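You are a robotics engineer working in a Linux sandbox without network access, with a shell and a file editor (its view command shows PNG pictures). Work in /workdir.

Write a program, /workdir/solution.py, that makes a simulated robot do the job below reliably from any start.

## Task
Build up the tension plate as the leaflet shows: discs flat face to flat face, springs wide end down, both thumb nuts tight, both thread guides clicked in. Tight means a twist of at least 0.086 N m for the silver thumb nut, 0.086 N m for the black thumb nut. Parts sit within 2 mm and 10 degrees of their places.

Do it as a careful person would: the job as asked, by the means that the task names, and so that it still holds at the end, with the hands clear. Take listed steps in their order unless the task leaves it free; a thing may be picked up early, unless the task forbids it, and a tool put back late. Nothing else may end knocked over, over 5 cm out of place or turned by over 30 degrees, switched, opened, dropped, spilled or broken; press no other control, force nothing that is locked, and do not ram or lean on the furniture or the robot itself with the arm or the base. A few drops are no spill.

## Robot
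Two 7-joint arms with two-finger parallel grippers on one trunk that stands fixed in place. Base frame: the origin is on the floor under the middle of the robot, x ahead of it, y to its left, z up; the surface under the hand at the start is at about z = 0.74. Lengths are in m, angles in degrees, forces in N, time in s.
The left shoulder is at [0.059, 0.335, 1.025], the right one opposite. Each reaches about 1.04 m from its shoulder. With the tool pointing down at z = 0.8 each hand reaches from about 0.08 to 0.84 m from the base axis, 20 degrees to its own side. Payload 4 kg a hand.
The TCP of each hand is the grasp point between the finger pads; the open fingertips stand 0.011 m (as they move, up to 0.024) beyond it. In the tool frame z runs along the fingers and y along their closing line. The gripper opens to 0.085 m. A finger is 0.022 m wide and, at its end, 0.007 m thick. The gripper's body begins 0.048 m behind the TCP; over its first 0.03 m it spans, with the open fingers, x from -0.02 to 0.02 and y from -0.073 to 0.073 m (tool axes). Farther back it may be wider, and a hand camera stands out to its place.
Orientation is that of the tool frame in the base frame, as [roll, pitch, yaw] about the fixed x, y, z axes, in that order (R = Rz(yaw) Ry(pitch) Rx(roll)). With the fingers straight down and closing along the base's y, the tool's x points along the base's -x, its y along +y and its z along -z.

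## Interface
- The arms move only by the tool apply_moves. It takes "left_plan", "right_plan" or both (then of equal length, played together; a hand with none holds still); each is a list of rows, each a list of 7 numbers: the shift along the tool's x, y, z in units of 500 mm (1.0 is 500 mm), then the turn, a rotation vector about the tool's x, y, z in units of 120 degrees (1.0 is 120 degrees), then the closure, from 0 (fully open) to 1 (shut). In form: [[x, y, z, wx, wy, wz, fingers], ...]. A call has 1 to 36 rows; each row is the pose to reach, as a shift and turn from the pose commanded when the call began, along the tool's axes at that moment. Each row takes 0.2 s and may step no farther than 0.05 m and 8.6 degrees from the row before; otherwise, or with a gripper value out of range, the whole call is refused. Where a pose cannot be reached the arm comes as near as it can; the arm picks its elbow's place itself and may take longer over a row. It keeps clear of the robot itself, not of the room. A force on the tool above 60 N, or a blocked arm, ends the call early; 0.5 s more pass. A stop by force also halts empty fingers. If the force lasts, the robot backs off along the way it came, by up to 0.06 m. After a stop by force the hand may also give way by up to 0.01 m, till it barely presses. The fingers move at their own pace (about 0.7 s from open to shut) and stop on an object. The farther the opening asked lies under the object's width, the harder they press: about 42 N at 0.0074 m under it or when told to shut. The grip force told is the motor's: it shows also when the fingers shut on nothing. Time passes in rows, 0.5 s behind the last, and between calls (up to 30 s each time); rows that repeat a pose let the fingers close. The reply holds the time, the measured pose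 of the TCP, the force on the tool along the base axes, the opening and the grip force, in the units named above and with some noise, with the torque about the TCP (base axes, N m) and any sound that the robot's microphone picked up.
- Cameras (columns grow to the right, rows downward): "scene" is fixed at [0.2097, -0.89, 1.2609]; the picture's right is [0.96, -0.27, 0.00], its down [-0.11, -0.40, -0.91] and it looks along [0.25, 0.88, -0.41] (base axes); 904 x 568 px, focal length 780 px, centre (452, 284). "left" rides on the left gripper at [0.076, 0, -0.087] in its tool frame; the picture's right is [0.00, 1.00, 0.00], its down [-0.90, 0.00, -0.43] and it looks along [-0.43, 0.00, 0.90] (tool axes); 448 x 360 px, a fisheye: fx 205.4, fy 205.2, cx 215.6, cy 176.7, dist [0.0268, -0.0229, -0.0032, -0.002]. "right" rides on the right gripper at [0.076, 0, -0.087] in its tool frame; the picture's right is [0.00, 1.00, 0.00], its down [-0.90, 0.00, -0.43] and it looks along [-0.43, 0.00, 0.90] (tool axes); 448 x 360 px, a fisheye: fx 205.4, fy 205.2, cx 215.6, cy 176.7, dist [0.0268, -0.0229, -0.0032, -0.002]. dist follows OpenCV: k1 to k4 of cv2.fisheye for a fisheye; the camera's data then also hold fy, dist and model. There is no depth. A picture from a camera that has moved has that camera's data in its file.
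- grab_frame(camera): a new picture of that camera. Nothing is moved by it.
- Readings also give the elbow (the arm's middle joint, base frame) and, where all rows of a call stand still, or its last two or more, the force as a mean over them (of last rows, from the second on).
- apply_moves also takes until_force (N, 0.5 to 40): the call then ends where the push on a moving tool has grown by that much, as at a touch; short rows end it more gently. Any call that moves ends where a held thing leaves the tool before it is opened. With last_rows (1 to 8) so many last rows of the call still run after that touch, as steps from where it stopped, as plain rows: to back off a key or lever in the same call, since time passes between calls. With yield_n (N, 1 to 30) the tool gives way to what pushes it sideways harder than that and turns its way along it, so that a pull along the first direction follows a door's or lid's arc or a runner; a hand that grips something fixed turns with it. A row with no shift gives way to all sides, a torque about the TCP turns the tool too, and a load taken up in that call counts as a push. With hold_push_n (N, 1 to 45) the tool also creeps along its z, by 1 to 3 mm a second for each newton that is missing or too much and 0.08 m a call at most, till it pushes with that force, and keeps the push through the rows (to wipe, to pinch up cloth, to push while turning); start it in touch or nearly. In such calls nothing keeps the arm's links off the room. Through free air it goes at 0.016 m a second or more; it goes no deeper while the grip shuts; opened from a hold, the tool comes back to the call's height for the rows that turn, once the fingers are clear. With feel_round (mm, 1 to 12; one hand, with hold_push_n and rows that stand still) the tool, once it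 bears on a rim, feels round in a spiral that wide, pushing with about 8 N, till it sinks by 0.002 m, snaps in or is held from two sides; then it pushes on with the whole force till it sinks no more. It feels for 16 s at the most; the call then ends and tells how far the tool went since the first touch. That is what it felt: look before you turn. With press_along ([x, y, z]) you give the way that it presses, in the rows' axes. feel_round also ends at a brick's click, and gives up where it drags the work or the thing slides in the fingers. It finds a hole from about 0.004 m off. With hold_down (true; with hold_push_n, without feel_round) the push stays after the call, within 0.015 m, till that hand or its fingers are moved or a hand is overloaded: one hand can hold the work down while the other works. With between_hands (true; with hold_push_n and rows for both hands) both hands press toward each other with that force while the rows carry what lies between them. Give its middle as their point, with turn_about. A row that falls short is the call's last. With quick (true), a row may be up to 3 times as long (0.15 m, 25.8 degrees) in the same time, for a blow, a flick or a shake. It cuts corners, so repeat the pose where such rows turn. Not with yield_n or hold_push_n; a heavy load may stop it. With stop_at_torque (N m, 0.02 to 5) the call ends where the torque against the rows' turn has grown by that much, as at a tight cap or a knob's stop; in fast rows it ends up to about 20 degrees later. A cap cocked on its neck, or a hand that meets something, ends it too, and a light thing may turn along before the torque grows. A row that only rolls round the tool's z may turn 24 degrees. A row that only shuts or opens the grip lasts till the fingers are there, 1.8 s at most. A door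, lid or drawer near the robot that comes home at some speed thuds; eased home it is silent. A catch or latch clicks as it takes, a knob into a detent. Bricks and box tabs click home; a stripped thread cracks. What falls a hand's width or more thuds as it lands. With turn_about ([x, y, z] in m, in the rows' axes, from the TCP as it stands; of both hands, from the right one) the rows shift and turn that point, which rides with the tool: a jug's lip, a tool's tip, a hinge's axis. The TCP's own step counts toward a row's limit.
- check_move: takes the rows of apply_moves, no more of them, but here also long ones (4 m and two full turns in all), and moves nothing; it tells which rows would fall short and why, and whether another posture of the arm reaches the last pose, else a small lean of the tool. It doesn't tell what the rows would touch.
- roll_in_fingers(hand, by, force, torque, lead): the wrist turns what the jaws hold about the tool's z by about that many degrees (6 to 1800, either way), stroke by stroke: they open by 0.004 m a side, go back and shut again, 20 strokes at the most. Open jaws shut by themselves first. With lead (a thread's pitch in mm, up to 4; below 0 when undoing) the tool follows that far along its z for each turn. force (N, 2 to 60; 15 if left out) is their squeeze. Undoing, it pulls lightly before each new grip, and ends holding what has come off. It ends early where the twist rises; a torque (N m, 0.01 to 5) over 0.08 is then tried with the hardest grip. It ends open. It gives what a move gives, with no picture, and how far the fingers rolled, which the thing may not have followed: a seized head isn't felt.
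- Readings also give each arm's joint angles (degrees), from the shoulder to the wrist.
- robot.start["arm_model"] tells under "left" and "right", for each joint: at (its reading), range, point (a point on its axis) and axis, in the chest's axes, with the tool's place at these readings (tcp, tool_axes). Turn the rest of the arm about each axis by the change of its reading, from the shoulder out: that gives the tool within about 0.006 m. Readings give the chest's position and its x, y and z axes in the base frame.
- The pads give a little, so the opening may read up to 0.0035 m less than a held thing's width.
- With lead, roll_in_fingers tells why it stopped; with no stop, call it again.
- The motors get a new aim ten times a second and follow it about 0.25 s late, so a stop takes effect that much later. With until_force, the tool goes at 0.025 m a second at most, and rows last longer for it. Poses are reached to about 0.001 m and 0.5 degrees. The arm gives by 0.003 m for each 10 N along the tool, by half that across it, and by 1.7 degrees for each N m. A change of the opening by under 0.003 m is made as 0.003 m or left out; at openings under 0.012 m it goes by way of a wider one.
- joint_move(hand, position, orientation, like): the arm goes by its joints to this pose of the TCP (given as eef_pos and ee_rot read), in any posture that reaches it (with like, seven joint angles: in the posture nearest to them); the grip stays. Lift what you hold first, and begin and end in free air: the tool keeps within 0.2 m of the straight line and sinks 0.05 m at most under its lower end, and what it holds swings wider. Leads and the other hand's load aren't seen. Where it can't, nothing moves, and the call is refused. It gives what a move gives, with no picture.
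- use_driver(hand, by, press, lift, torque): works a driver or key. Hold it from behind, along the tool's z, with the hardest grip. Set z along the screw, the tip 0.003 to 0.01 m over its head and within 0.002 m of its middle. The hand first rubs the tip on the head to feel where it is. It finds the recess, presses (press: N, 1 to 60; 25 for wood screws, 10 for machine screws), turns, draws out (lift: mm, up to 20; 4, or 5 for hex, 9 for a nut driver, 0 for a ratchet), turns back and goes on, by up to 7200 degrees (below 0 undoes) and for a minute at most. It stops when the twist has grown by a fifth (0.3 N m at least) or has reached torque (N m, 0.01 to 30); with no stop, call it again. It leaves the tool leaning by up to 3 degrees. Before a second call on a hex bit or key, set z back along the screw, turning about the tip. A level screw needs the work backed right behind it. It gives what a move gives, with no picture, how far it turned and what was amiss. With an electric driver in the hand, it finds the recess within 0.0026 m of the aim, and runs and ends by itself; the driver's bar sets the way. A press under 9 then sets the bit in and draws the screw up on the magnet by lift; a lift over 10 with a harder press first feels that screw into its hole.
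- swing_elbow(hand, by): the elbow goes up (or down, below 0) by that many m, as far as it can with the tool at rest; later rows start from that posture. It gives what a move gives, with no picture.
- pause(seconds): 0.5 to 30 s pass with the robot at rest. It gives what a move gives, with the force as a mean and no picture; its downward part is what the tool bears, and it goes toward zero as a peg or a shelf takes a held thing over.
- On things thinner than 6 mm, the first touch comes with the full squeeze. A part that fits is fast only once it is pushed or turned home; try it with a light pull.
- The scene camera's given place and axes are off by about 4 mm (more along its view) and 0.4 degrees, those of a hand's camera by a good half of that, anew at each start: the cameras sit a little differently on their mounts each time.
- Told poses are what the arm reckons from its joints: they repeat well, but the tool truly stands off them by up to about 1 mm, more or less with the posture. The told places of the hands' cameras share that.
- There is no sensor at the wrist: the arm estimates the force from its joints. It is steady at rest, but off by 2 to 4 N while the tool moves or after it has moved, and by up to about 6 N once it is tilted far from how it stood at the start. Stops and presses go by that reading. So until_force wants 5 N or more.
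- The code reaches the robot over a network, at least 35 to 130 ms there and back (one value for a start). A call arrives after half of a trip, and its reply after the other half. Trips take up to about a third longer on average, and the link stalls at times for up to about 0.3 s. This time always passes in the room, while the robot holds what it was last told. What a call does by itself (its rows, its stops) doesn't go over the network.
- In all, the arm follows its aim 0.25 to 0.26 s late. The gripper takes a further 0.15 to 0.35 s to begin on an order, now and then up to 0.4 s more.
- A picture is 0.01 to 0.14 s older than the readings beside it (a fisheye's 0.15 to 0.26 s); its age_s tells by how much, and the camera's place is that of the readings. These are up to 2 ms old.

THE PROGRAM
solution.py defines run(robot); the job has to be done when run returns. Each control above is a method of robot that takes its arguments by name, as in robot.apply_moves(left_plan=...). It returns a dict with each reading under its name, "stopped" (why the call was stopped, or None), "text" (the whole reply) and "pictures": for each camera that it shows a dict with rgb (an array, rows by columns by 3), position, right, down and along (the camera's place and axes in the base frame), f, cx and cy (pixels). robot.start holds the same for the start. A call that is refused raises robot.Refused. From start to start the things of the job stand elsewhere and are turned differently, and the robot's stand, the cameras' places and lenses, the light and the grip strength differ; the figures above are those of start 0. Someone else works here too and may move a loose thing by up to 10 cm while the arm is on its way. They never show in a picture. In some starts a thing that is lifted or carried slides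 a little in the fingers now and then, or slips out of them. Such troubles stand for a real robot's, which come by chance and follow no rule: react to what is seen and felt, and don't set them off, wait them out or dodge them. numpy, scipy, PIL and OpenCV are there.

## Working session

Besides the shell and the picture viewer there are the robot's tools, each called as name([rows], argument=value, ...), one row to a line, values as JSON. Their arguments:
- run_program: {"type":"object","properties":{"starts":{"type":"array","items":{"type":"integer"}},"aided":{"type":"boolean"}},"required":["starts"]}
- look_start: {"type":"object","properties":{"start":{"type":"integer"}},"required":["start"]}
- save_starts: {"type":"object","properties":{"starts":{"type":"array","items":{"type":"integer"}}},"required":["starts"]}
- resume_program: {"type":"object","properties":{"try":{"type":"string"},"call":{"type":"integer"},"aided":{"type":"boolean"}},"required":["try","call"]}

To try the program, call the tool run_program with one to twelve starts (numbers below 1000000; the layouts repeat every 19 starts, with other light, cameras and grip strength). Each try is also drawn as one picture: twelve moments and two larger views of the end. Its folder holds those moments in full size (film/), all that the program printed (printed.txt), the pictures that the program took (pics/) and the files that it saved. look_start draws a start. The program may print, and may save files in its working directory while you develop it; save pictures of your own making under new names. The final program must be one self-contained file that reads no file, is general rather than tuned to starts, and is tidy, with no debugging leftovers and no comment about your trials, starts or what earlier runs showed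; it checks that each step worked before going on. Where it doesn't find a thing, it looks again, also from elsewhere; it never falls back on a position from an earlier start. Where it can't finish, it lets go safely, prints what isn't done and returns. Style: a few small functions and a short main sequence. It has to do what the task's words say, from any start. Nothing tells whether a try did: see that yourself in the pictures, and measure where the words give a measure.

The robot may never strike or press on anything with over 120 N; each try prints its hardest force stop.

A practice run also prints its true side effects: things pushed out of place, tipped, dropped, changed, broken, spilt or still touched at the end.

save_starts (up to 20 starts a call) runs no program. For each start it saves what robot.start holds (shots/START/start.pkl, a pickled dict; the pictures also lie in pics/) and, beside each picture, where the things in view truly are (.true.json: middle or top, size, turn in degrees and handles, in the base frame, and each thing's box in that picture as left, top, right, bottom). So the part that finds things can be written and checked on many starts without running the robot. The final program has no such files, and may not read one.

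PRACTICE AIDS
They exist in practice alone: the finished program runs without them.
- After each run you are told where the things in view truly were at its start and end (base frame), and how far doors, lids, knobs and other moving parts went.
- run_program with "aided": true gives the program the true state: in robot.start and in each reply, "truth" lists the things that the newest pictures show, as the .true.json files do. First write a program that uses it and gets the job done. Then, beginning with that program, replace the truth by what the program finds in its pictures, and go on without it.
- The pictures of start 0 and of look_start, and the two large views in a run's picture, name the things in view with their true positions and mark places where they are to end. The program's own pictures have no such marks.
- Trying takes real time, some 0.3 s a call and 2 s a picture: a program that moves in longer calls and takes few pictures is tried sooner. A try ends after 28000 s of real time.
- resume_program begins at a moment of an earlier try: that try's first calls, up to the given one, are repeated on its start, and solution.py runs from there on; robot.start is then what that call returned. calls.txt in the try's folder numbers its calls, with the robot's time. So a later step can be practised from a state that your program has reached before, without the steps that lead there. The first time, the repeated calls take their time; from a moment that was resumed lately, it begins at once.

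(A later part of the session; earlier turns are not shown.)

```bash
cd /workdir && cat src/80_job.py dev_head.py exp21.py build.sh st.sh lg.sh lf.sh res_head.py
```

```text
# ---------------------------------------------------------------- the job

class Job:
    """The two hands, what is known of the bench, and the steps that are left."""

    def __init__(self, robot):
        self.hands = right, left = [Hand(robot, name) for name in SIDES]
        right.other, left.other = left, right
        self.todo, self.spare, self.post_views, self.bench, self.turn = list(STEPS), [], {}, None, 0
        self.mishaps = Trouble, robot.Refused

    def hands_for(self, place):
        """The hands that work at a place, the nearer first."""
        return sorted((hand for hand in self.hands if hand.side * place[1] > -150), key=lambda hand: -hand.side * place[1])

    def get_to_know(self):
        """Finds the plate, the boards, the leaflet and the parts."""
        for hand in self.hands:
            hand.plate = Frame.flat(*ROUGH_PLATE)
            hand.set_posture((260, 200, 320)[self.turn])
            hand.fingers(FULL_OPEN)
        rough = find_plate([hand.look() for hand in self.hands])
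        for hand in self.hands:
            hand.plate = Frame(hand.plate.outer(rough.origin), rough.axes)
            hand.take_up()
        close, wide, boards = [], [], []
        for hand in self.hands:
            close.append(calibrate(hand))
            wide.append(overview(hand, self.turn))
            boards.append(find_board(wide[-1], hand.side))
        self.bench = Bench(boards, find_leaflet([views[k] for views in close for k in (1, 2, 3, 8)]))
        KEEP("bench", (boards, self.bench.leaflet), sum(wide + close, []))
        self.take_stock(sum(wide + close, []))

    def take_stock(self, views):
        """Notes the likeliest places of the parts that are still loose, and spare ones."""
        bench, wanted = self.bench, [step.kind for step in self.todo]
        fitted = [Part(step.kind, step.place, UP) for step in STEPS if step not in self.todo]
        spots, found = busy_spots(views, bench), []
        for kind in sorted(set(wanted), key=SEARCH_ORDER.index):
            searches, seen = [(spots, 8, kind is GUIDE), (spots, 8, kind is not GUIDE)], []
            for search in [(bench.pegs, 3, False)] * (kind in ON_PEGS) + searches:
                if sum(part.score > 0.5 for part in seen) < wanted.count(kind):
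                    seen = distinct(seen + [part for part in sightings(kind, views, bench, *search) if not any(map(part.overlaps, fitted))])
            for part in seen[:wanted.count(kind)]:
                spots = [s for s in spots if part.score < 0.55 or np.linalg.norm((s - part.centre)[:2]) > kind.width / 2 + 6]
            found += seen
            LOG("stock", kind.name, *(f"{p.centre} {p.axis[2]:.0f} {p.score:.2f} |" for p in seen[:4]))
        bench.parts, self.spare = [], []
        for part in sorted(found, key=lambda part: -part.score):
            if part.score > 0.2 and part.kind in wanted and not any(map(part.overlaps, bench.parts)):
                wanted.remove(part.kind)
                bench.parts.append(part)
            elif part.score > 0.1 and not any(other.score > 0.55 and part.overlaps(other) for other in bench.parts):
                self.spare.append(part)

    def look_again(self):
        self.turn += 1
        views = [view for hand in self.hands for view in overview(hand, self.turn)]
        KEEP("again", None, views)
        self.take_stock(views)

    def inspect(self, guess):
        """What lies at a guessed place, from a close look: a part of the guessed kind, unless another kind fits better."""
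        views = look_closely(self.hands_for(guess.centre)[0], self.bench, guess.centre)
        if not views:
            return guess
        fits = [fit_any(guess.kind, views, self.bench, guess.centre, 9)]
        if fits[0].score < 0.55:
            for other in (fits[0], fit_level(guess.kind, views, self.bench, guess.centre, 20, 1, guess.kind is GUIDE)):
                if np.linalg.norm((other.centre - guess.centre)[:2]) > 5:
                    fits.append(fit_any(guess.kind, views, self.bench, other.centre, 8))
            centre = max(fits, key=lambda part: part.score).centre
            fits += [fit_level(kind, views, self.bench, centre, 4, 2, kind is GUIDE) for kind in {step.kind for step in self.todo} - {guess.kind}]
        part = max(fits, key=lambda part: part.score)
        LOG("inspect", guess.kind.name, guess.centre, f"{guess.score:.2f} ->", part.kind.name * (part.kind is not guess.kind), part.centre, part.axis, f"{part.score:.2f}")
        KEEP("close", (guess.kind.name, guess.centre, part.centre, part.axis, part.score), views)
        return part

    def locate(self, step):
        """The part for a step, as it lies now."""
        def rank(part):
            handy = part.centre[1] * step.post.y > 0 if step.kind is GUIDE else part.axis[2] * step.sense > 0.9
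            return not handy, part.centre[2] > 19, -part.score
        for least in (0.28, 0.25, 0.22):
            guesses, best = sorted((part for part in self.bench.parts if part.kind is step.kind), key=rank), None
            for guess in guesses + [part for part in self.spare if part.kind is step.kind][:3]:
                part = self.inspect(guess)
                self.bench.parts = [other for other in self.bench.parts if other is not guess]
                if part.score > least:
                    self.bench.parts = [other for other in self.bench.parts if not other.overlaps(part)] + [part]
                    if part.kind is step.kind and part.score > (best.score if best else 0):
                        best = part
                if best and best.score > 0.35:
                    break
            if best:
                return best
            self.look_again()
        raise Trouble(f"the {step.kind.name} was not found")

    def take(self, part, options):
        """Picks the part up in the best of the ways that options gives for a hand; gives that hand, or None."""
        for hand in self.hands_for(part.centre):
            for grip in grips(hand, self.bench, part, options(hand)):
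                LOG("grip", hand.name, grip)
                pick(hand, self.bench, part, grip)
                return hand

    def fetch(self, step, part=None):
        """Takes the part for a step in the grip that it is fitted with, first laying it down anew where it lies badly."""
        for _ in range(5):
            part = part or self.locate(step)
            if hand := self.take(part, lambda hand: fitting_options(hand, part, step)):
                return hand
            LOG("restage")
            if not (hand := self.take(part, lambda hand: any_options(hand, part, step.sense))):
                raise Trouble(f"there is no room to take the {step.kind.name}")
            lay_anew(hand, self.bench, step)
            part = None
        raise Trouble(f"the {step.kind.name} could not be stood up")

    def fit(self, step, begun):
        """Fetches and fits the step's part, or goes on with one that is on its post but not yet home."""
        hand = self.hands_for(step.place)[0]
        if step.kind is GUIDE:
            click_in(hand, self.bench, step) if begun else fit_guide(self.fetch(step), self.bench, step)
        elif step.kind in NUTS:
            tighten_again(hand, self.bench, step, begun) if begun else fit_nut(self.fetch(step), self.bench, step)
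        else:
            fit_ring(self.fetch(step, begun), self.bench, step)

    def do(self, step):
        """Works at a step till its part has been felt to go home and is seen in its place."""
        hand, begun = self.hands_for(step.place)[0], None
        before = fit_on_post(step, self.post_views.get(step.post) or look_at_post(hand, self.bench, step.post), self.bench)
        for _ in range(8):
            trouble = None
            try:
                self.fit(step, begun)
            except self.mishaps as mishap:
                trouble = mishap
                LOG("TROUBLE", trouble)
                self.let_go()
            self.post_views[step.post] = look_at_post(hand, self.bench, step.post)
            seen = fit_on_post(step, self.post_views[step.post], self.bench)
            KEEP("post", STEPS.index(step), self.post_views[step.post])
            LOG("post", f"{before.score:.2f} {seen.score:.2f} {seen.centre[2] - step.height:+.1f}")
            begun = seen if seen.score > max(before.score, 0) + (0.09 if trouble else 0.04) else None
            if begun and begun.centre[2] < step.height + 2 and not (trouble and step.kind in NUTS + [GUIDE]):
                self.bench.pillars.append(begun.pillar)
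                return
            if not begun:
                self.look_again()
        raise trouble or Trouble(f"the {step} is not seen in its place")

    def work(self):
        while not self.bench:
            try:
                self.get_to_know()
            except self.mishaps as mishap:
                LOG("TROUBLE", mishap)
                self.turn += 1
                if self.turn == 3:
                    raise
                self.clear_away()
        while self.todo:
            LOG("=====", self.todo[0])
            self.do(self.todo[0])
            self.todo.pop(0)

    def let_go(self):
        """Lays down what a hand still holds."""
        for hand in self.hands:
            if hand.held:
                set_down(hand, self.bench, self.todo[0])

    def clear_away(self):
        for action in (self.let_go, *(hand.park for hand in self.hands)):
            with suppress(*self.mishaps):
                action()


def run(robot):
    job = Job(robot)
    try:
        job.work()
    except job.mishaps as mishap:
        print(f"Stopped, because {mishap}. Not done:", "; ".join(map(str, job.todo[:2])))
    job.clear_away()

import pickle as _pk, time as _time, traceback as _tb
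np.set_printoptions(precision=2, suppress=True, linewidth=200)
_LOGF = []
def LOG(*a):
    if not _LOGF: _LOGF.append(open("log.txt", "a"))
    print(*a, file=_LOGF[0], flush=True)
TRUTH = {}
LAST = []
class Spy:
    def __init__(s, r): s.r, s.start, s.Refused, s.n = r, r.start, r.Refused, 0
    def __getattr__(s, k):
        def f(**kw):
            s.n += 1; t = _time.time()
            r = getattr(s.r, k)(**kw)
            for th in r.get("truth", []) or []: TRUTH[th["name"], tuple(th["centre"])] = th
            if r.get("truth"): LAST[:] = r["truth"]
            h = kw.get("hand") or ("left" if "left_plan" in kw else "right" if "right_plan" in kw else None)
            o = {a: b for a, b in kw.items() if "plan" not in a and a not in ("hand", "position", "orientation", "like", "press_along")}
            if k == "grab_frame": LOG(f"#{s.n} look", kw["camera"])
            elif h and h + "_eef_pos" in r:
                known = ("time", "left_", "right_", "chest", "left joints", "right joints")
                extra = " | ".join(l for l in r["text"].split("\n") if not l.startswith(known))
                LOG(f"#{s.n} t={r['time']} {k[:5]} {h[0]} n={len(kw.get(h+'_plan',[]))}", o or "", r[h + "_eef_pos"], r[h + "_ee_rot"], "F", r[h + "_force"], "w", r[h + "_width"], r[h + "_grip_force"], "j", [round(a) for a in r[h + "_joint angles"]], extra)
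            else: LOG(f"#{s.n}", k, o, r["text"][:300].replace("\n", " | "))
            return r
        return f
def DUMP(name, obj): _pk.dump(obj, open(name + ".pkl", "wb"))
def RAW(views): return [(v.picture, v.tool, v.eye, v.axes) for v in views]
_KEPT = [0]
def KEEP(tag, info, views):
    _KEPT[0] += 1
    DUMP(f"k{_KEPT[0]:03d}_{tag}", dict(info=info if tag != "bench" else ([(b.origin, b.axes) for b in info[0]], (info[1].frame.origin, info[1].frame.axes)), views=RAW(views), truth=list(LAST)))
if "run" in globals():
    _run = run
    def run(robot):
        try: _run(Spy(robot))
        except Exception: LOG(_tb.format_exc()); print(_tb.format_exc()[-200:])
        import resource; LOG("END cpu", _time.process_time(), "MB", resource.getrusage(0).ru_maxrss / 1000)
_bring = bring_over; _dropped = set(); _rng = np.random.default_rng(int(_time.time()))
DROP = range(15)
def bring_over(hand, bench, step, *a):
    i = STEPS.index(step)
    if i in DROP and i not in _dropped:
        _dropped.add(i)
        goal = carrying(hand, np.array([0, step.post.y, step.post.top + 30.]), 90 * hand.side, 0)
        way = [hand.pose] + detour(hand.pose, goal)
        poses = [p for a, b in zip(way, way[1:]) for p in line(a, b, 25)]
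        k = int(_rng.integers(1, len(poses)))
        rows = poses[:k + 1]
        while len(rows) > 20: hand.play(rows[:20]); rows = rows[20:]
        plan = hand.plan(rows + poses[k + 1:k + 4]); key = hand.name + "_plan"
        for r in plan[key][max(len(rows) - 2, 0):]: r[6] = float(1 - (hand.width + 8) / FULL_OPEN)
        hand.reply = hand.robot.apply_moves(**plan); hand.take_up(); hand.fingers(0); hand.held = None
        LOG("DROPPED", step.kind.name, "at", poses[k].place)
        raise Trouble("dropped on purpose")
    return _bring(hand, bench, step, *a)
#!/bin/bash
# usage: build.sh [experiment file]
cd /workdir; cat src/*.py > lib.py; cat dev_head.py >> lib.py; cp lib.py solution.py; [ -n "$1" ] && cat "$1" >> solution.py; python3 -c "import solution"
#!/bin/bash
# usage: st.sh NNN : one-line-per-event summary of a run
for d in $(ls -d runs/$1_* | sort -V); do
echo "${d#runs/}: $(grep -c '^post' $d/log.txt) posts, $(grep -c '^restage' $d/log.txt) restage, $(grep -c '^felt' $d/log.txt) felt, $(grep -c '^inspect' $d/log.txt) insp, $(ls $d | grep -c again) again, $(grep -c 'out of reach,' $d/log.txt) short, $(grep -c thud $d/log.txt) thud, t=$(grep -o '^#[0-9]* t=[0-9]*' $d/log.txt | tail -1) $(grep END $d/log.txt | cut -c1-13)"
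grep -E '^TROUBLE|Error' $d/log.txt | cut -c1-130 | sed 's/^/      /'
done
#!/bin/bash
# usage: lg.sh run [from-pattern] [lines]
grep -v -E '^#.*look|^stock|^calib|^peg|^plate|^leaflet' runs/$1/log.txt | awk '!/^#/ || /stopped|heard|joint/' | grep -v ' joint ' | sed -E 's/np.float64//g; s/array//g; s/; the commanded pose.*//; s/the force on the tool changed by as much as was asked/FORCE/; s/ j \[[^]]*\]//; s/([0-9]\.[0-9]{2})[0-9]{4,}/\1/g; s/ +/ /g; s/Grip\(pose=Pose\(place=//' | cut -c1-230
#!/bin/bash
# usage: lf.sh run pattern : non-call lines + calls with options after pattern
awk "/$2/,0" runs/$1/log.txt | grep -v look | sed -E 's/np.float64//g; s/array//g; s/; the commanded pose.*//; s/the force on the tool changed by as much as was asked/FORCE/; s/ j \[[^]]*\]//; s/([0-9]\.[0-9]{2})[0-9]{4,}/\1/g; s/ +/ /g' | awk '!/^#/ || /\{.[a-z]/' | cut -c1-${3:-200}
import re as _re, glob as _glob
def restore(robot, run):
    job = Job(robot); L = open(f'/workdir/runs/{run}/log.txt').read().split('\n')
    for h in job.hands:
        x = [l for l in L if l.startswith('calib ' + h.name)][-1]; a = _re.findall(r'\[([^\]]*)\]', x)
        o = np.array(a[1].split(), float); h.mount = np.array(a[0].split(), float)
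        h.plate = Frame.flat(o[0], o[1], float(x.split(']')[-1].split()[0]), o[2]); h.take_up()
    b, l = _pk.load(open(_glob.glob(f'/workdir/runs/{run}/k*_bench.pkl')[0], 'rb'))['info']
    job.bench = Bench([Frame(*x) for x in b], Frame(l[0], l[1] @ LEAFLET_LEAN.T))
    return job
def truth_of(name, hand):
    return [(hand.plate.inner(np.array(t['centre']) * 1000), t['yaw'], t.get('tilt')) for t in LAST if t['name'] == name]
```

```bash
cd /workdir && cat t23.py && cat tools.py | head -80 && (timeout 570 python3 t23.py 0 1 2 3 4 5 6 7 8 > /tmp/o1 2>&1 & timeout 570 python3 t23.py 9 10 11 12 13 14 15 16 17 18 > /tmp/o2 2>&1; wait; cat /tmp/o1 /tmp/o2 | cut -c1-220)
```

```text
from tools import *
class R: 
    Refused=Exception
for n in map(int,sys.argv[1:]):
    d=scene(n); J=Job.__new__(Job); J.bench=d['bench']; J.todo=list(STEPS); t0=time.time()
    J.take_stock(d['views']+d['cal']); out=[]
    for t in d['parts']:
        k=KIND[t['name']]; near=lambda p:p.kind is k and np.linalg.norm(p.centre[:2]-t['c'][:2])<9
        c=[p for p in J.bench.parts if near(p)]; sp=[p for p in J.spare if p.kind is k]
        if c:
            if c[0].score<.4: out.append(f'{k.name} {c[0].score:.2f}')
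        else: out.append(f'!!{k.name} spare '+' '.join('*'*int(near(p))+f'{p.score:.2f}' for p in sp[:6]))
    F=[f'{p.kind.name}{p.centre.round()}{p.score:.2f}' for p in J.bench.parts if not any(t['name']==p.kind.name and np.linalg.norm(p.centre[:2]-t['c'][:2])<9 for t in d['parts'])]
    print(n,f'{time.time()-t0:.0f}s',' | '.join(out),'FALSE' if F else '',*F,'sparemax',f'{max([p.score for p in J.spare],default=0):.2f}',flush=True)
from lib import *
import lib,pickle,glob,sys,time
def load(n):
    f=sorted(glob.glob(f'runs/00[567]_start{n}/data.pkl'))[-1]; d=pickle.load(open(f,'rb'))
    for h in SIDES:
        o,yaw=d[h]['plate']; F=d[h]['plate']=Frame(o*1000,about('z',yaw)); m=d[h]['mount']=np.r_[d[h]['mount'][:3]*1000,np.degrees(d[h]['mount'][3:])]
        for k in('cal','survey'): d[h][k]=[View(p,t,m,F) for p,t,_ in d[h][k]]
    o=d['left']['plate'].origin; T=d['T']=Frame(np.array([round((o[0]+20)/50)*50-20,round(o[1]/50)*50,740.]),np.eye(3))
    seen=[]
    for t in d['truth']:
        t['c']=T.inner(np.array(t['centre'])*1000)
        if not any(u['name']==t['name'] and np.linalg.norm(u['c']-t['c'])<5 for u in seen): seen.append(t)
    d['truth']=seen; d['views']=d['right']['survey']+d['left']['survey']; d['cal']=d['right']['cal']+d['left']['cal']
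    return d
def ortho(v,c,w,h,z,res):
    P=grid(np.arange(c[0]+h,c[0]-h,-res),np.arange(c[1]+w,c[1]-w,-res),[z]).reshape(len(np.arange(c[0]+h,c[0]-h,-res)),-1,3)
    return v.sample(v.rgb,P),P
def mosaic(V,c=(-40,0),w=560,h=200,z=5,res=1.25):
    best=None
    for v in V:
        im,P=ortho(v,c,w,h,z,res); d=P-v.eye; s=-d[...,2]/(d**2).sum(-1)*v.shows(P)
        if best is None: best=s;out=im
        else: k=s>best; out[k]=im[k]; best=np.maximum(best,s)
    return out
def save(f,im): cv2.imwrite(f,np.clip(im,0,255).astype(np.uint8)[:,:,::-1])
def tile(ims,n):
    H=max(i.shape[0] for i in ims);W=max(i.shape[1] for i in ims)
    ims=[np.pad(i,((0,H-i.shape[0]),(0,W-i.shape[1]),(0,0))) for i in ims]; ims+= [ims[0]*0]*(-len(ims)%n)
    return np.vstack([np.hstack(ims[i:i+n]) for i in range(0,len(ims),n)])
def label(im,t):
    im=np.ascontiguousarray(np.clip(im,0,255).astype(np.uint8)); cv2.putText(im,str(t),(4,16),0,.5,(255,0,0),1); return im
def crop(v,P,r=30,k=5):
    u=v.project(np.array(P,float)); M=np.array([[1/k,0,u[0]-r],[0,1/k,u[1]-r]])
    return cv2.warpAffine(v.rgb,M,(int(2*r*k),int(2*r*k)),flags=cv2.INTER_CUBIC|cv2.WARP_INVERSE_MAP),lambda Q:((v.project(np.asarray(Q))-u+r)*k)
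def zoom(v,box=(165,170,265,270),k=3):
    x0,y0,x1,y1=box; return cv2.resize(v.rgb[y0:y1,x0:x1],None,fx=k,fy=k,interpolation=cv2.INTER_CUBIC)
KINDS=[k for k in vars(lib).values() if isinstance(k,Kind)]
KIND={k.name:k for k in KINDS}
def scene(n):
    d=load(n); f=f'cache/bench{n}.pkl'; lib.LOG=lambda *a:None
    try: b=pickle.load(open(f,'rb'))
    except Exception:
        b=[find_board(d[h]['survey'],s) for h,s in SIDES.items()],find_leaflet([d[h]['cal'][k] for h in SIDES for k in (1,2,3,5)]); pickle.dump(b,open(f,'wb'))
    d['bench']=Bench(*b); d['parts']=[t for t in d['truth'] if t['name'] in KIND]; return d
def nearest(V,p,bench,k=4):
    p=np.array(p,float); return sorted((v for v in V if v.shows(p) and not bench.hides(p,v.eye)),key=lambda v:np.linalg.norm(v.eye-p))[:k]
def draw(v,part,r=24,k=3,txt=''):
    im,P=crop(v,part.centre,r,k); im=label(im,txt); t=unit(v.eye-part.centre); i=int(round(np.degrees(np.arccos(np.clip(t@part.axis,-1,1)))/5))
    p,_,w,_=(a[i] for a in part.kind.looks)
    for u in P(part.centre+p[w>0]@basis(part.axis,t)): cv2.circle(im,(int(round(u[0])),int(round(u[1]))),0,(255,0,255),-1)
    return im
def kept(run,tag):
    for f in sorted(glob.glob(f'runs/{run}/k*_{tag}.pkl')):
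        d=pickle.load(open(f,'rb')); V=[]
        for p,t,e,a in d['views']:
            v=View(p,t,np.zeros(6),Frame.flat(0,0,0)); v.eye,v.axes=e,a; V.append(v)
        d['views']=V; d['file']=f; yield d
def run_bench(run):
    b,l=pickle.load(open(glob.glob(f'runs/{run}/k*_bench.pkl')[0],'rb'))['info']
    return Bench([Frame(*x) for x in b],Frame(l[0],l[1]@(about('y',-20) if run<'016' else LEAFLET_LEAN.T)))
def run_origin(run):
    import re
    x=[l for l in open(f'runs/{run}/log.txt') if l.startswith('calib left')][-1]; o=np.array(re.findall(r'\[([^\]]*)\]',x)[1].split(),float)
    return np.array([round((o[0]+20)/50)*50-20,round(o[1]/50)*50,740.])
0 14s thread guide 0.32 | thread guide 0.35  sparemax 0.19
1 12s   sparemax 0.35
2 16s thread guide 0.36  sparemax 0.35
3 18s thread guide 0.31  sparemax 0.25
4 22s   sparemax 0.37
5 20s thread guide 0.34 | black thumb nut 0.36 | thread guide 0.31  sparemax 0.40
6 18s   sparemax 0.36
7 16s   sparemax 0.32
8 14s thread guide 0.34  sparemax 0.21
9 14s   sparemax 0.36
10 13s thread guide 0.24  sparemax 0.27
11 13s thread guide 0.38  sparemax 0.25
12 13s thread guide 0.40  sparemax 0.40
13 18s thread guide 0.32 | thread guide 0.29  sparemax 0.40
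14 14s   sparemax 0.42
15 19s !!large beehive spring spare *0.20 0.17 0.16 0.11 FALSE large beehive spring[45. 79. 16.]0.32 sparemax 0.31
16 13s   sparemax 0.33
17 23s silver thumb nut 0.37 | thread guide 0.32  sparemax 0.28
18 21s !!black thumb nut spare *0.16  sparemax 0.32
```

```bash
cd /workdir && sed -i 's/^DROP = .*/DROP = range(5, 15)/' exp21.py && sed -i 's/i = STEPS.index(step)$/i = STEPS.index(step) if step in STEPS else -1/' exp21.py && ./build.sh exp21.py
```

```text
(no output)
```

run_program(starts=[1,2,6,7], aided=true)

```text
start 1: the program ran to its end; ended at 1530 s after 894 calls; force stops 0; side effects: none; picture: runs/023_start1/film.png
truly, at the start (base frame, m): white felt washer middle [0.405, 0.416, 0.762], turned 101.0 degrees; small tension disc middle [0.416, 0.361, 0.759], turned 101.0 degrees; small tension disc middle [0.426, 0.306, 0.762], turned 101.0 degrees; small spring seat middle [0.436, 0.251, 0.762], turned 101.0 degrees; small beehive spring middle [0.33, 0.265, 0.747], turned -5.0 degrees; blue spacer barrel middle [0.384, 0.065, 0.745], turned 41.0 degrees; red felt washer middle [0.42, -0.11, 0.762], turned 92.0 degrees; large tension disc middle [0.422, -0.166, 0.759], turned 92.0 degrees; large tension disc middle [0.424, -0.222, 0.762], turned 92.0 degrees; large spring seat middle [0.426, -0.278, 0.762], turned 92.0 degrees; large beehive spring middle [0.599, -0.317, 0.749], turned -44.0 degrees; silver thumb nut middle [0.323, 0.054, 0.748], turned 60.0 degrees; thread guide middle [0.361, 0.132, 0.747], turned 104.0 degrees; black thumb nut middle [0.355, -0.211, 0.748], turned 108.0 degrees; thread guide middle [0.319, -0.069, 0.747], turned 7.0 degrees; leaflet middle [0.62, 0.048,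 0.887], turned -86.0 degrees
truly, at the end (base frame, m): white felt washer middle [0.48, 0.083, 0.776], turned 102.0 degrees; small tension disc middle [0.415, 0.361, 0.759], turned 101.0 degrees; small tension disc middle [0.426, 0.306, 0.762], turned 101.0 degrees; small spring seat middle [0.436, 0.251, 0.762], turned 101.0 degrees; small beehive spring middle [0.33, 0.265, 0.747], turned -5.0 degrees; blue spacer barrel middle [0.479, 0.017, 0.779], turned 40.0 degrees; red felt washer middle [0.48, 0.017, 0.786], turned 91.0 degrees; large tension disc middle [0.419, -0.138, 0.752], turned -11.0 degrees; large tension disc middle [0.424, -0.222, 0.762], turned 92.0 degrees; large spring seat middle [0.426, -0.278, 0.762], turned 91.0 degrees; large beehive spring middle [0.599, -0.317, 0.749], turned -44.0 degrees; silver thumb nut middle [0.323, 0.054, 0.748], turned 60.0 degrees; thread guide middle [0.48, 0.132, 0.779], turned 88.0 degrees; black thumb nut middle [0.355, -0.211, 0.748], turned 108.0 degrees; thread guide middle [0.48, -0.032, 0.779], turned -89.0 degrees; peg board middle [0.45, 0.339, 0.752], turned -79.0 degrees
Stopped, because the right hand did not get there (stopped in row 5 (right hand): the held thing left the tool; the commanded pose is now the measured one). Not done: lower large tension disc at the main post; lower small tension disc at the pre-tension post

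start 2: the program ran to its end; ended at 1487 s after 885 calls; force stops 0; side effects: none; picture: runs/023_start2/film.png
truly, at the start (base frame, m): white felt washer middle [0.372, 0.318, 0.762], turned 80.0 degrees; small tension disc middle [0.362, 0.263, 0.759], turned 80.0 degrees; small tension disc middle [0.352, 0.208, 0.762], turned 80.0 degrees; small spring seat middle [0.343, 0.153, 0.762], turned 80.0 degrees; small beehive spring middle [0.502, 0.313, 0.747], turned -139.0 degrees; blue spacer barrel middle [0.382, -0.069, 0.745], turned -148.0 degrees; red felt washer middle [0.436, -0.174, 0.762], turned 93.0 degrees; large tension disc middle [0.439, -0.23, 0.759], turned 93.0 degrees; large tension disc middle [0.443, -0.286, 0.762], turned 93.0 degrees; large spring seat middle [0.446, -0.342, 0.762], turned 93.0 degrees; large beehive spring middle [0.375, -0.222, 0.749], turned 8.0 degrees; silver thumb nut middle [0.429, 0.443, 0.748], turned 150.0 degrees; thread guide middle [0.351, -0.02, 0.747], turned -155.0 degrees; black thumb nut middle [0.29, -0.162, 0.748], turned -104.0 degrees; thread guide middle [0.374, -0.149, 0.747], turned -4.0 degrees; leaflet middle [0.622, -0.056, 0.887], turned -90.0 degrees
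truly, at the end (base frame, m): white felt washer middle [0.48, 0.033, 0.776], turned 78.0 degrees; small tension disc middle [0.362, 0.263, 0.759], turned 80.0 degrees; small tension disc middle [0.352, 0.208, 0.762], turned 80.0 degrees; small spring seat middle [0.343, 0.153, 0.762], turned 80.0 degrees; small beehive spring middle [0.502, 0.313, 0.747], turned -139.0 degrees; blue spacer barrel middle [0.48, -0.032, 0.779], turned -151.0 degrees; red felt washer middle [0.48, -0.033, 0.786], turned 94.0 degrees; large tension disc middle [0.463, -0.159, 0.752], turned 3.0 degrees; large tension disc middle [0.443, -0.286, 0.762], turned 93.0 degrees; large spring seat middle [0.446, -0.342, 0.762], turned 93.0 degrees; large beehive spring middle [0.375, -0.222, 0.749], turned 8.0 degrees; silver thumb nut middle [0.429, 0.443, 0.748], turned 150.0 degrees; thread guide middle [0.48, -0.082, 0.779], turned -90.0 degrees; black thumb nut middle [0.29, -0.162, 0.748], turned -104.0 degrees; thread guide middle [0.48, 0.082, 0.779], turned 89.0 degrees; peg board middle [0.387, 0.23, 0.752], turned -100.0 degrees
Stopped, because the right hand did not get there (stopped in row 5 (right hand): the held thing left the tool; the commanded pose is now the measured one). Not done: lower large tension disc at the main post; lower small tension disc at the pre-tension post

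start 6: the program ran to its end; ended at 1592 s after 904 calls; force stops 0; side effects: none; picture: runs/023_start6/film.png
truly, at the start (base frame, m): white felt washer middle [0.493, 0.313, 0.762], turned 103.0 degrees; small tension disc middle [0.506, 0.258, 0.759], turned 103.0 degrees; small tension disc middle [0.519, 0.204, 0.762], turned 103.0 degrees; small spring seat middle [0.532, 0.149, 0.762], turned 103.0 degrees; blue spacer barrel middle [0.627, -0.344, 0.745], turned -112.0 degrees; red felt washer middle [0.499, -0.204, 0.762], turned 90.0 degrees; large tension disc middle [0.499, -0.26, 0.759], turned 90.0 degrees; large tension disc middle [0.499, -0.316, 0.762], turned 90.0 degrees; large spring seat middle [0.499, -0.372, 0.762], turned 90.0 degrees; large beehive spring middle [0.582, -0.138, 0.749], turned -155.0 degrees; silver thumb nut middle [0.413, 0.097, 0.748], turned -166.0 degrees; thread guide middle [0.491, 0.067, 0.747], turned -35.0 degrees; black thumb nut middle [0.417, -0.288, 0.748], turned -23.0 degrees; thread guide middle [0.4, -0.016, 0.747], turned -24.0 degrees; peg board middle [0.542, 0.238, 0.752], turned -77.0 degrees; peg board middle [0.529, -0.288, 0.752], turned -90.0 degrees
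truly, at the end (base frame, m): white felt washer middle [0.58, 0.033, 0.776], turned 108.0 degrees; small tension disc middle [0.506, 0.258, 0.759], turned 103.0 degrees; small tension disc middle [0.519, 0.204, 0.762], turned 103.0 degrees; small spring seat middle [0.532, 0.149, 0.762], turned 103.0 degrees; small beehive spring middle [0.579, 0.316, 0.757], turned 138.0 degrees; blue spacer barrel middle [0.58, -0.033, 0.779], turned -113.0 degrees; red felt washer middle [0.58, -0.033, 0.786], turned 90.0 degrees; large tension disc middle [0.48, -0.001, 0.742], turned 126.0 degrees; large tension disc middle [0.498, -0.316, 0.762], turned 90.0 degrees; large spring seat middle [0.498, -0.372, 0.762], turned 90.0 degrees; large beehive spring middle [0.582, -0.138, 0.749], turned -155.0 degrees; silver thumb nut middle [0.413, 0.097, 0.748], turned -166.0 degrees; thread guide middle [0.58, 0.082, 0.779], turned 89.0 degrees; black thumb nut middle [0.417, -0.288, 0.748], turned -23.0 degrees; thread guide middle [0.58, -0.082, 0.779], turned -90.0 degrees; peg board middle [0.528, -0.288, 0.752], turned -90.0 degrees
Stopped, because the left hand did not get there (out of reach). Not done: lower large tension disc at the main post; lower small tension disc at the pre-tension post

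start 7: the program ran to its end; ended at 1088 s after 605 calls; force stops 0; side effects: none; picture: runs/023_start7/film.png
truly, at the start (base frame, m): white felt washer middle [0.421, 0.306, 0.762], turned 85.0 degrees; small tension disc middle [0.417, 0.25, 0.759], turned 85.0 degrees; small tension disc middle [0.412, 0.195, 0.762], turned 85.0 degrees; small spring seat middle [0.408, 0.139, 0.762], turned 85.0 degrees; small beehive spring middle [0.574, 0.071, 0.747], turned -83.0 degrees; blue spacer barrel middle [0.386, -0.432, 0.745], turned -66.0 degrees; red felt washer middle [0.381, -0.133, 0.762], turned 95.0 degrees; large tension disc middle [0.387, -0.189, 0.759], turned 95.0 degrees; large tension disc middle [0.392, -0.244, 0.762], turned 95.0 degrees; large spring seat middle [0.397, -0.3, 0.762], turned 95.0 degrees; large beehive spring middle [0.608, -0.483, 0.749], turned -94.0 degrees; silver thumb nut middle [0.46, 0.066, 0.748], turned -151.0 degrees; thread guide middle [0.448, -0.044, 0.747], turned 135.0 degrees; black thumb nut middle [0.344, -0.376, 0.748], turned -131.0 degrees; thread guide middle [0.577, -0.31, 0.747], turned 72.0 degrees; peg board middle [0.419, -0.214, 0.752], turned -85.0 degrees
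truly, at the end (base frame, m): white felt washer middle [0.53, -0.017, 0.776], turned 74.0 degrees; small tension disc middle [0.435, -0.051, 0.742], turned -32.0 degrees; small tension disc middle [0.412, 0.195, 0.762], turned 85.0 degrees; small spring seat middle [0.408, 0.139, 0.762], turned 85.0 degrees; small beehive spring middle [0.574, 0.071, 0.747], turned -83.0 degrees; blue spacer barrel middle [0.53, -0.083, 0.779], turned -66.0 degrees; large tension disc middle [0.531, -0.082, 0.788], turned 90.0 degrees; large tension disc middle [0.392, -0.244, 0.762], turned 95.0 degrees; large spring seat middle [0.397, -0.3, 0.762], turned 95.0 degrees; large beehive spring middle [0.608, -0.483, 0.749], turned -94.0 degrees; silver thumb nut middle [0.46, 0.066, 0.748], turned -151.0 degrees; thread guide middle [0.53, 0.032, 0.779], turned 90.0 degrees; black thumb nut middle [0.344, -0.376, 0.748], turned -131.0 degrees; thread guide middle [0.53, -0.132, 0.779], turned 49.0 degrees; peg board middle [0.419, -0.214, 0.752], turned -85.0 degrees; peg board middle [0.444, 0.22, 0.752], turned -95.0 degrees
Stopped, because the left hand did not get there (stopped in row 23 (left hand): the held thing left the tool; the commanded pose is now the measured one). Not done: lower small tension disc at the pre-tension post; small tension disc at the pre-tension post
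```

```bash
cd /workdir && for s in 1 7; do echo "--- $s"; ./lg.sh 023_start$s | awk '/DROPPED/{f=1} f' | grep -v '^post' | cut -c1-200 | head -48; done
```

```text
--- 1
DROPPED large tension disc at [ -43.46 -147.46 140. ]
TROUBLE dropped on purpose
inspect large tension disc [ -62.72 -186.8 12.05] 0.73 -> [ -61.85 -186.64 12.05] [ 0. 0. -1.] 0.70
grip right ([ -61.85, -186.64, 35.97]), yaw=-90, tilt=0, lean=0.0), width=(30.2), opening=(44.19), way=([ 0., -0., 1.]), pinched=True)
#390 t=705.3 apply r n=7 {'until_force': 6} [0.4179, -0.137, 0.7721] [179.9, 0.0, 89.9] F [0.9, -0.2, 0.3] w 0.0445 0.1 stopped in row 4 (right hand): FORCE
width 29.6 30.2
#393 t=710.6 apply r n=8 [0.4167, -0.1381, 0.7908] [179.9, -0.1, 90.0] F [1.2, 0.1, -0.3] w 0.0252 0.0 stopped in row 5 (right hand): the held thing left the tool
TROUBLE the right hand did not get there (stopped in row 5 (right hand): the held thing left the tool
inspect large tension disc [ -61.8 -187.61 12.05] 0.63 -> [ -61.8 -187.46 12.05] [ 0. 0. -1.] 0.71
grip right ([ -61.8 , -187.46, 35.97]), yaw=-90, tilt=0, lean=0.0), width=(30.2), opening=(44.19), way=([ 0., -0., 1.]), pinched=True)
#464 t=825.4 apply r n=7 {'until_force': 6} [0.4187, -0.1373, 0.7719] [-180.0, -0.1, 90.1] F [-0.5, -0.8, 1.9] w 0.0445 0.1 stopped in row 5 (right hand): FORCE
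width 29.1 30.2
#467 t=831.4 apply r n=8 [0.4185, -0.138, 0.7848] [179.9, -0.2, 90.1] F [-0.7, -1.3, -0.8] w 0.0247 0.0 stopped in row 4 (right hand): the held thing left the tool
TROUBLE the right hand did not get there (stopped in row 4 (right hand): the held thing left the tool
inspect large tension disc [ -61.48 -188. 12.05] 0.69 -> [ -61.16 -187.53 12.05] [ 0. 0. -1.] 0.71
grip right ([ -61.16, -187.53, 35.97]), yaw=-90, tilt=0, lean=0.0), width=(30.2), opening=(44.19), way=([ 0., -0., 1.]), pinched=True)
#538 t=945.7 apply r n=7 {'until_force': 6} [0.4192, -0.1379, 0.7719] [179.9, 0.0, 90.1] F [0.6, -0.9, -0.6] w 0.0445 0.2 stopped in row 5 (right hand): FORCE
width 29.1 30.2
#541 t=950.8 apply r n=8 [0.4187, -0.1381, 0.7851] [179.9, 0.0, 90.0] F [0.5, -1.0, -0.2] w 0.0247 0.1 stopped in row 4 (right hand): the held thing left the tool
TROUBLE the right hand did not get there (stopped in row 4 (right hand): the held thing left the tool
inspect large tension disc [ -61.22 -187.61 12.05] 0.71 -> [ -60.81 -187.4 12.05] [ 0. 0. -1.] 0.72
grip right ([ -60.81, -187.4 , 35.97]), yaw=-90, tilt=0, lean=0.0), width=(30.2), opening=(44.19), way=([ 0., -0., 1.]), pinched=True)
#612 t=1068.1 apply r n=7 {'until_force': 6} [0.4188, -0.1374, 0.7718] [179.9, 0.0, 90.0] F [-0.1, -1.3, 1.6] w 0.0445 0.1 stopped in row 5 (right hand): FORCE
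width 29.1 30.2
#615 t=1073.5 apply r n=8 [0.4185, -0.138, 0.7886] [179.9, -0.1, 89.9] F [0.7, -1.5, -0.9] w 0.0252 0.0 stopped in row 5 (right hand): the held thing left the tool
TROUBLE the right hand did not get there (stopped in row 5 (right hand): the held thing left the tool
inspect large tension disc [ -61. -187.78 12.05] 0.63 -> [ -60.66 -187.49 12.05] [ 0. 0. -1.] 0.72
grip right ([ -60.66, -187.49, 35.97]), yaw=-90, tilt=0, lean=0.0), width=(30.2), opening=(44.19), way=([ 0., -0., 1.]), pinched=True)
#686 t=1188.5 apply r n=7 {'until_force': 6} [0.4193, -0.1381, 0.7718] [-180.0, 0.0, 90.1] F [-1.2, -1.7, 0.7] w 0.0445 0.0 stopped in row 5 (right hand): FORCE
width 29.1 30.2
#689 t=1193.6 apply r n=8 [0.4194, -0.1376, 0.7888] [-180.0, -0.1, 90.1] F [0.5, -0.2, -0.6] w 0.0255 0.0 stopped in row 5 (right hand): the held thing left the tool
TROUBLE the right hand did not get there (stopped in row 5 (right hand): the held thing left the tool
inspect large tension disc [ -60.89 -187.8 12.05] 0.69 -> [ -60.57 -187.57 12.05] [ 0. 0. -1.] 0.72
grip right ([ -60.57, -187.57, 35.97]), yaw=-90, tilt=0, lean=0.0), width=(30.2), opening=(44.19), way=([ 0., -0., 1.]), pinched=True)
#760 t=1308.8 apply r n=7 {'until_force': 6} [0.4191, -0.1377, 0.7719] [-179.9, -0.1, 90.0] F [-0.5, -0.4, 0.6] w 0.0445 0.0 stopped in row 5 (right hand): FORCE
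width 29.1 30.2
#763 t=1314.4 apply r n=8 [0.4195, -0.1379, 0.7882] [179.9, -0.1, 89.9] F [0.3, -1.0, 0.2] w 0.0255 0.2 stopped in row 5 (right hand): the held thing left the tool
TROUBLE the right hand did not get there (stopped in row 5 (right hand): the held thing left the tool
inspect large tension disc [ -61. -188. 12.05] 0.73 -> [ -60.35 -187.66 12.05] [ 0. 0. -1.] 0.71
grip right ([ -60.35, -187.66, 35.97]), yaw=-90, tilt=0, lean=0.0), width=(30.2), opening=(44.19), way=([ 0., -0., 1.]), pinched=True)
#834 t=1431.9 apply r n=7 {'until_force': 6} [0.4195, -0.1376, 0.7719] [-180.0, 0.0, 90.1] F [-0.1, -0.7, 2.0] w 0.0439 0.1 stopped in row 5 (right hand): FORCE
width 28.9 30.2
#837 t=1437.1 apply r n=8 [0.4196, -0.138, 0.7886] [179.9, -0.1, 90.1] F [-0.6, -0.6, -0.8] w 0.0252 0.1 stopped in row 5 (right hand): the held thing left the tool
TROUBLE the right hand did not get there (stopped in row 5 (right hand): the held thing left the tool
END cpu 99.51 MB 351.084
--- 7
DROPPED large tension disc at [-90.74 -92.88 140. ]
TROUBLE dropped on purpose
inspect large tension disc [-79.7 -83.78 12.05] 0.64 -> [-79.27 -83.18 12.05] [ 0. 0. -1.] 0.75
grip right ([-79.27, -83.18, 35.97]), yaw=-90, tilt=0, lean=0.0), width=(30.2), opening=(44.19), way=([ 0., -0., 1.]), pinched=True)
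#488 t=858.8 apply r n=7 {'until_force': 6} [0.4518, -0.133, 0.7717] [180.0, 0.2, 90.4] F [-0.9, -0.1, 0.8] w 0.0439 0.2 stopped in row 5 (right hand): FORCE
width 28.29 30.2
over -90 0.0
sunk 34.29 of 34.17
===== lower small tension disc at the pre-tension post
inspect small tension disc [-112.75 300.76 19.95] 0.62 -> [-112.75 300.98 19.95] [ 0. 0. -1.] 0.70
grip left ([-112.75, 300.98, 37.85]), yaw=90, tilt=0, lean=0.0), width=(23.0), opening=(36.99), way=([0., 0., 1.]), pinched=False)
width 22.1 23.0
#524 t=924.9 apply l n=17 [0.5092, -0.0181, 0.8799] [-179.8, 0.3, -89.9] F [-0.3, -1.1, 0.4] w 0.0299 0.0 heard: thud
DROPPED small tension disc at [-43.19 99.62 140. ]
TROUBLE dropped on purpose
inspect small tension disc [-18.67 148.89 2.05] 0.68 -> [-18.91 148.73 2.05] [0. 0. 1.] 0.72
restage
grip left ([-18.91, 148.73, 30.2 ]), yaw=np.int64(110), tilt=0, lean=0), width=(23.0), opening=(36.98), way=([0., 0., 1.]), pinched=True)
#597 t=1068.7 apply l n=7 {'until_force': 6} [0.5113, 0.0986, 0.763] [-179.9, 0.0, -69.7] F [-0.6, -2.8, 1.7] w 0.0369 0.1 stopped in row 6 (left hand): FORCE
width 22.9 23.0
TROUBLE the left hand did not get there (out of reach)
#602 t=1079.7 apply l n=24 [0.4308, -0.0628, 0.7897] [179.9, 30.2, -90.0] F [0.8, -2.1, 0.7] w 0.0192 0.0 heard: thud | stopped in row 23 (left hand): the held thing left the tool
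END cpu 117.40 MB 350.408
```

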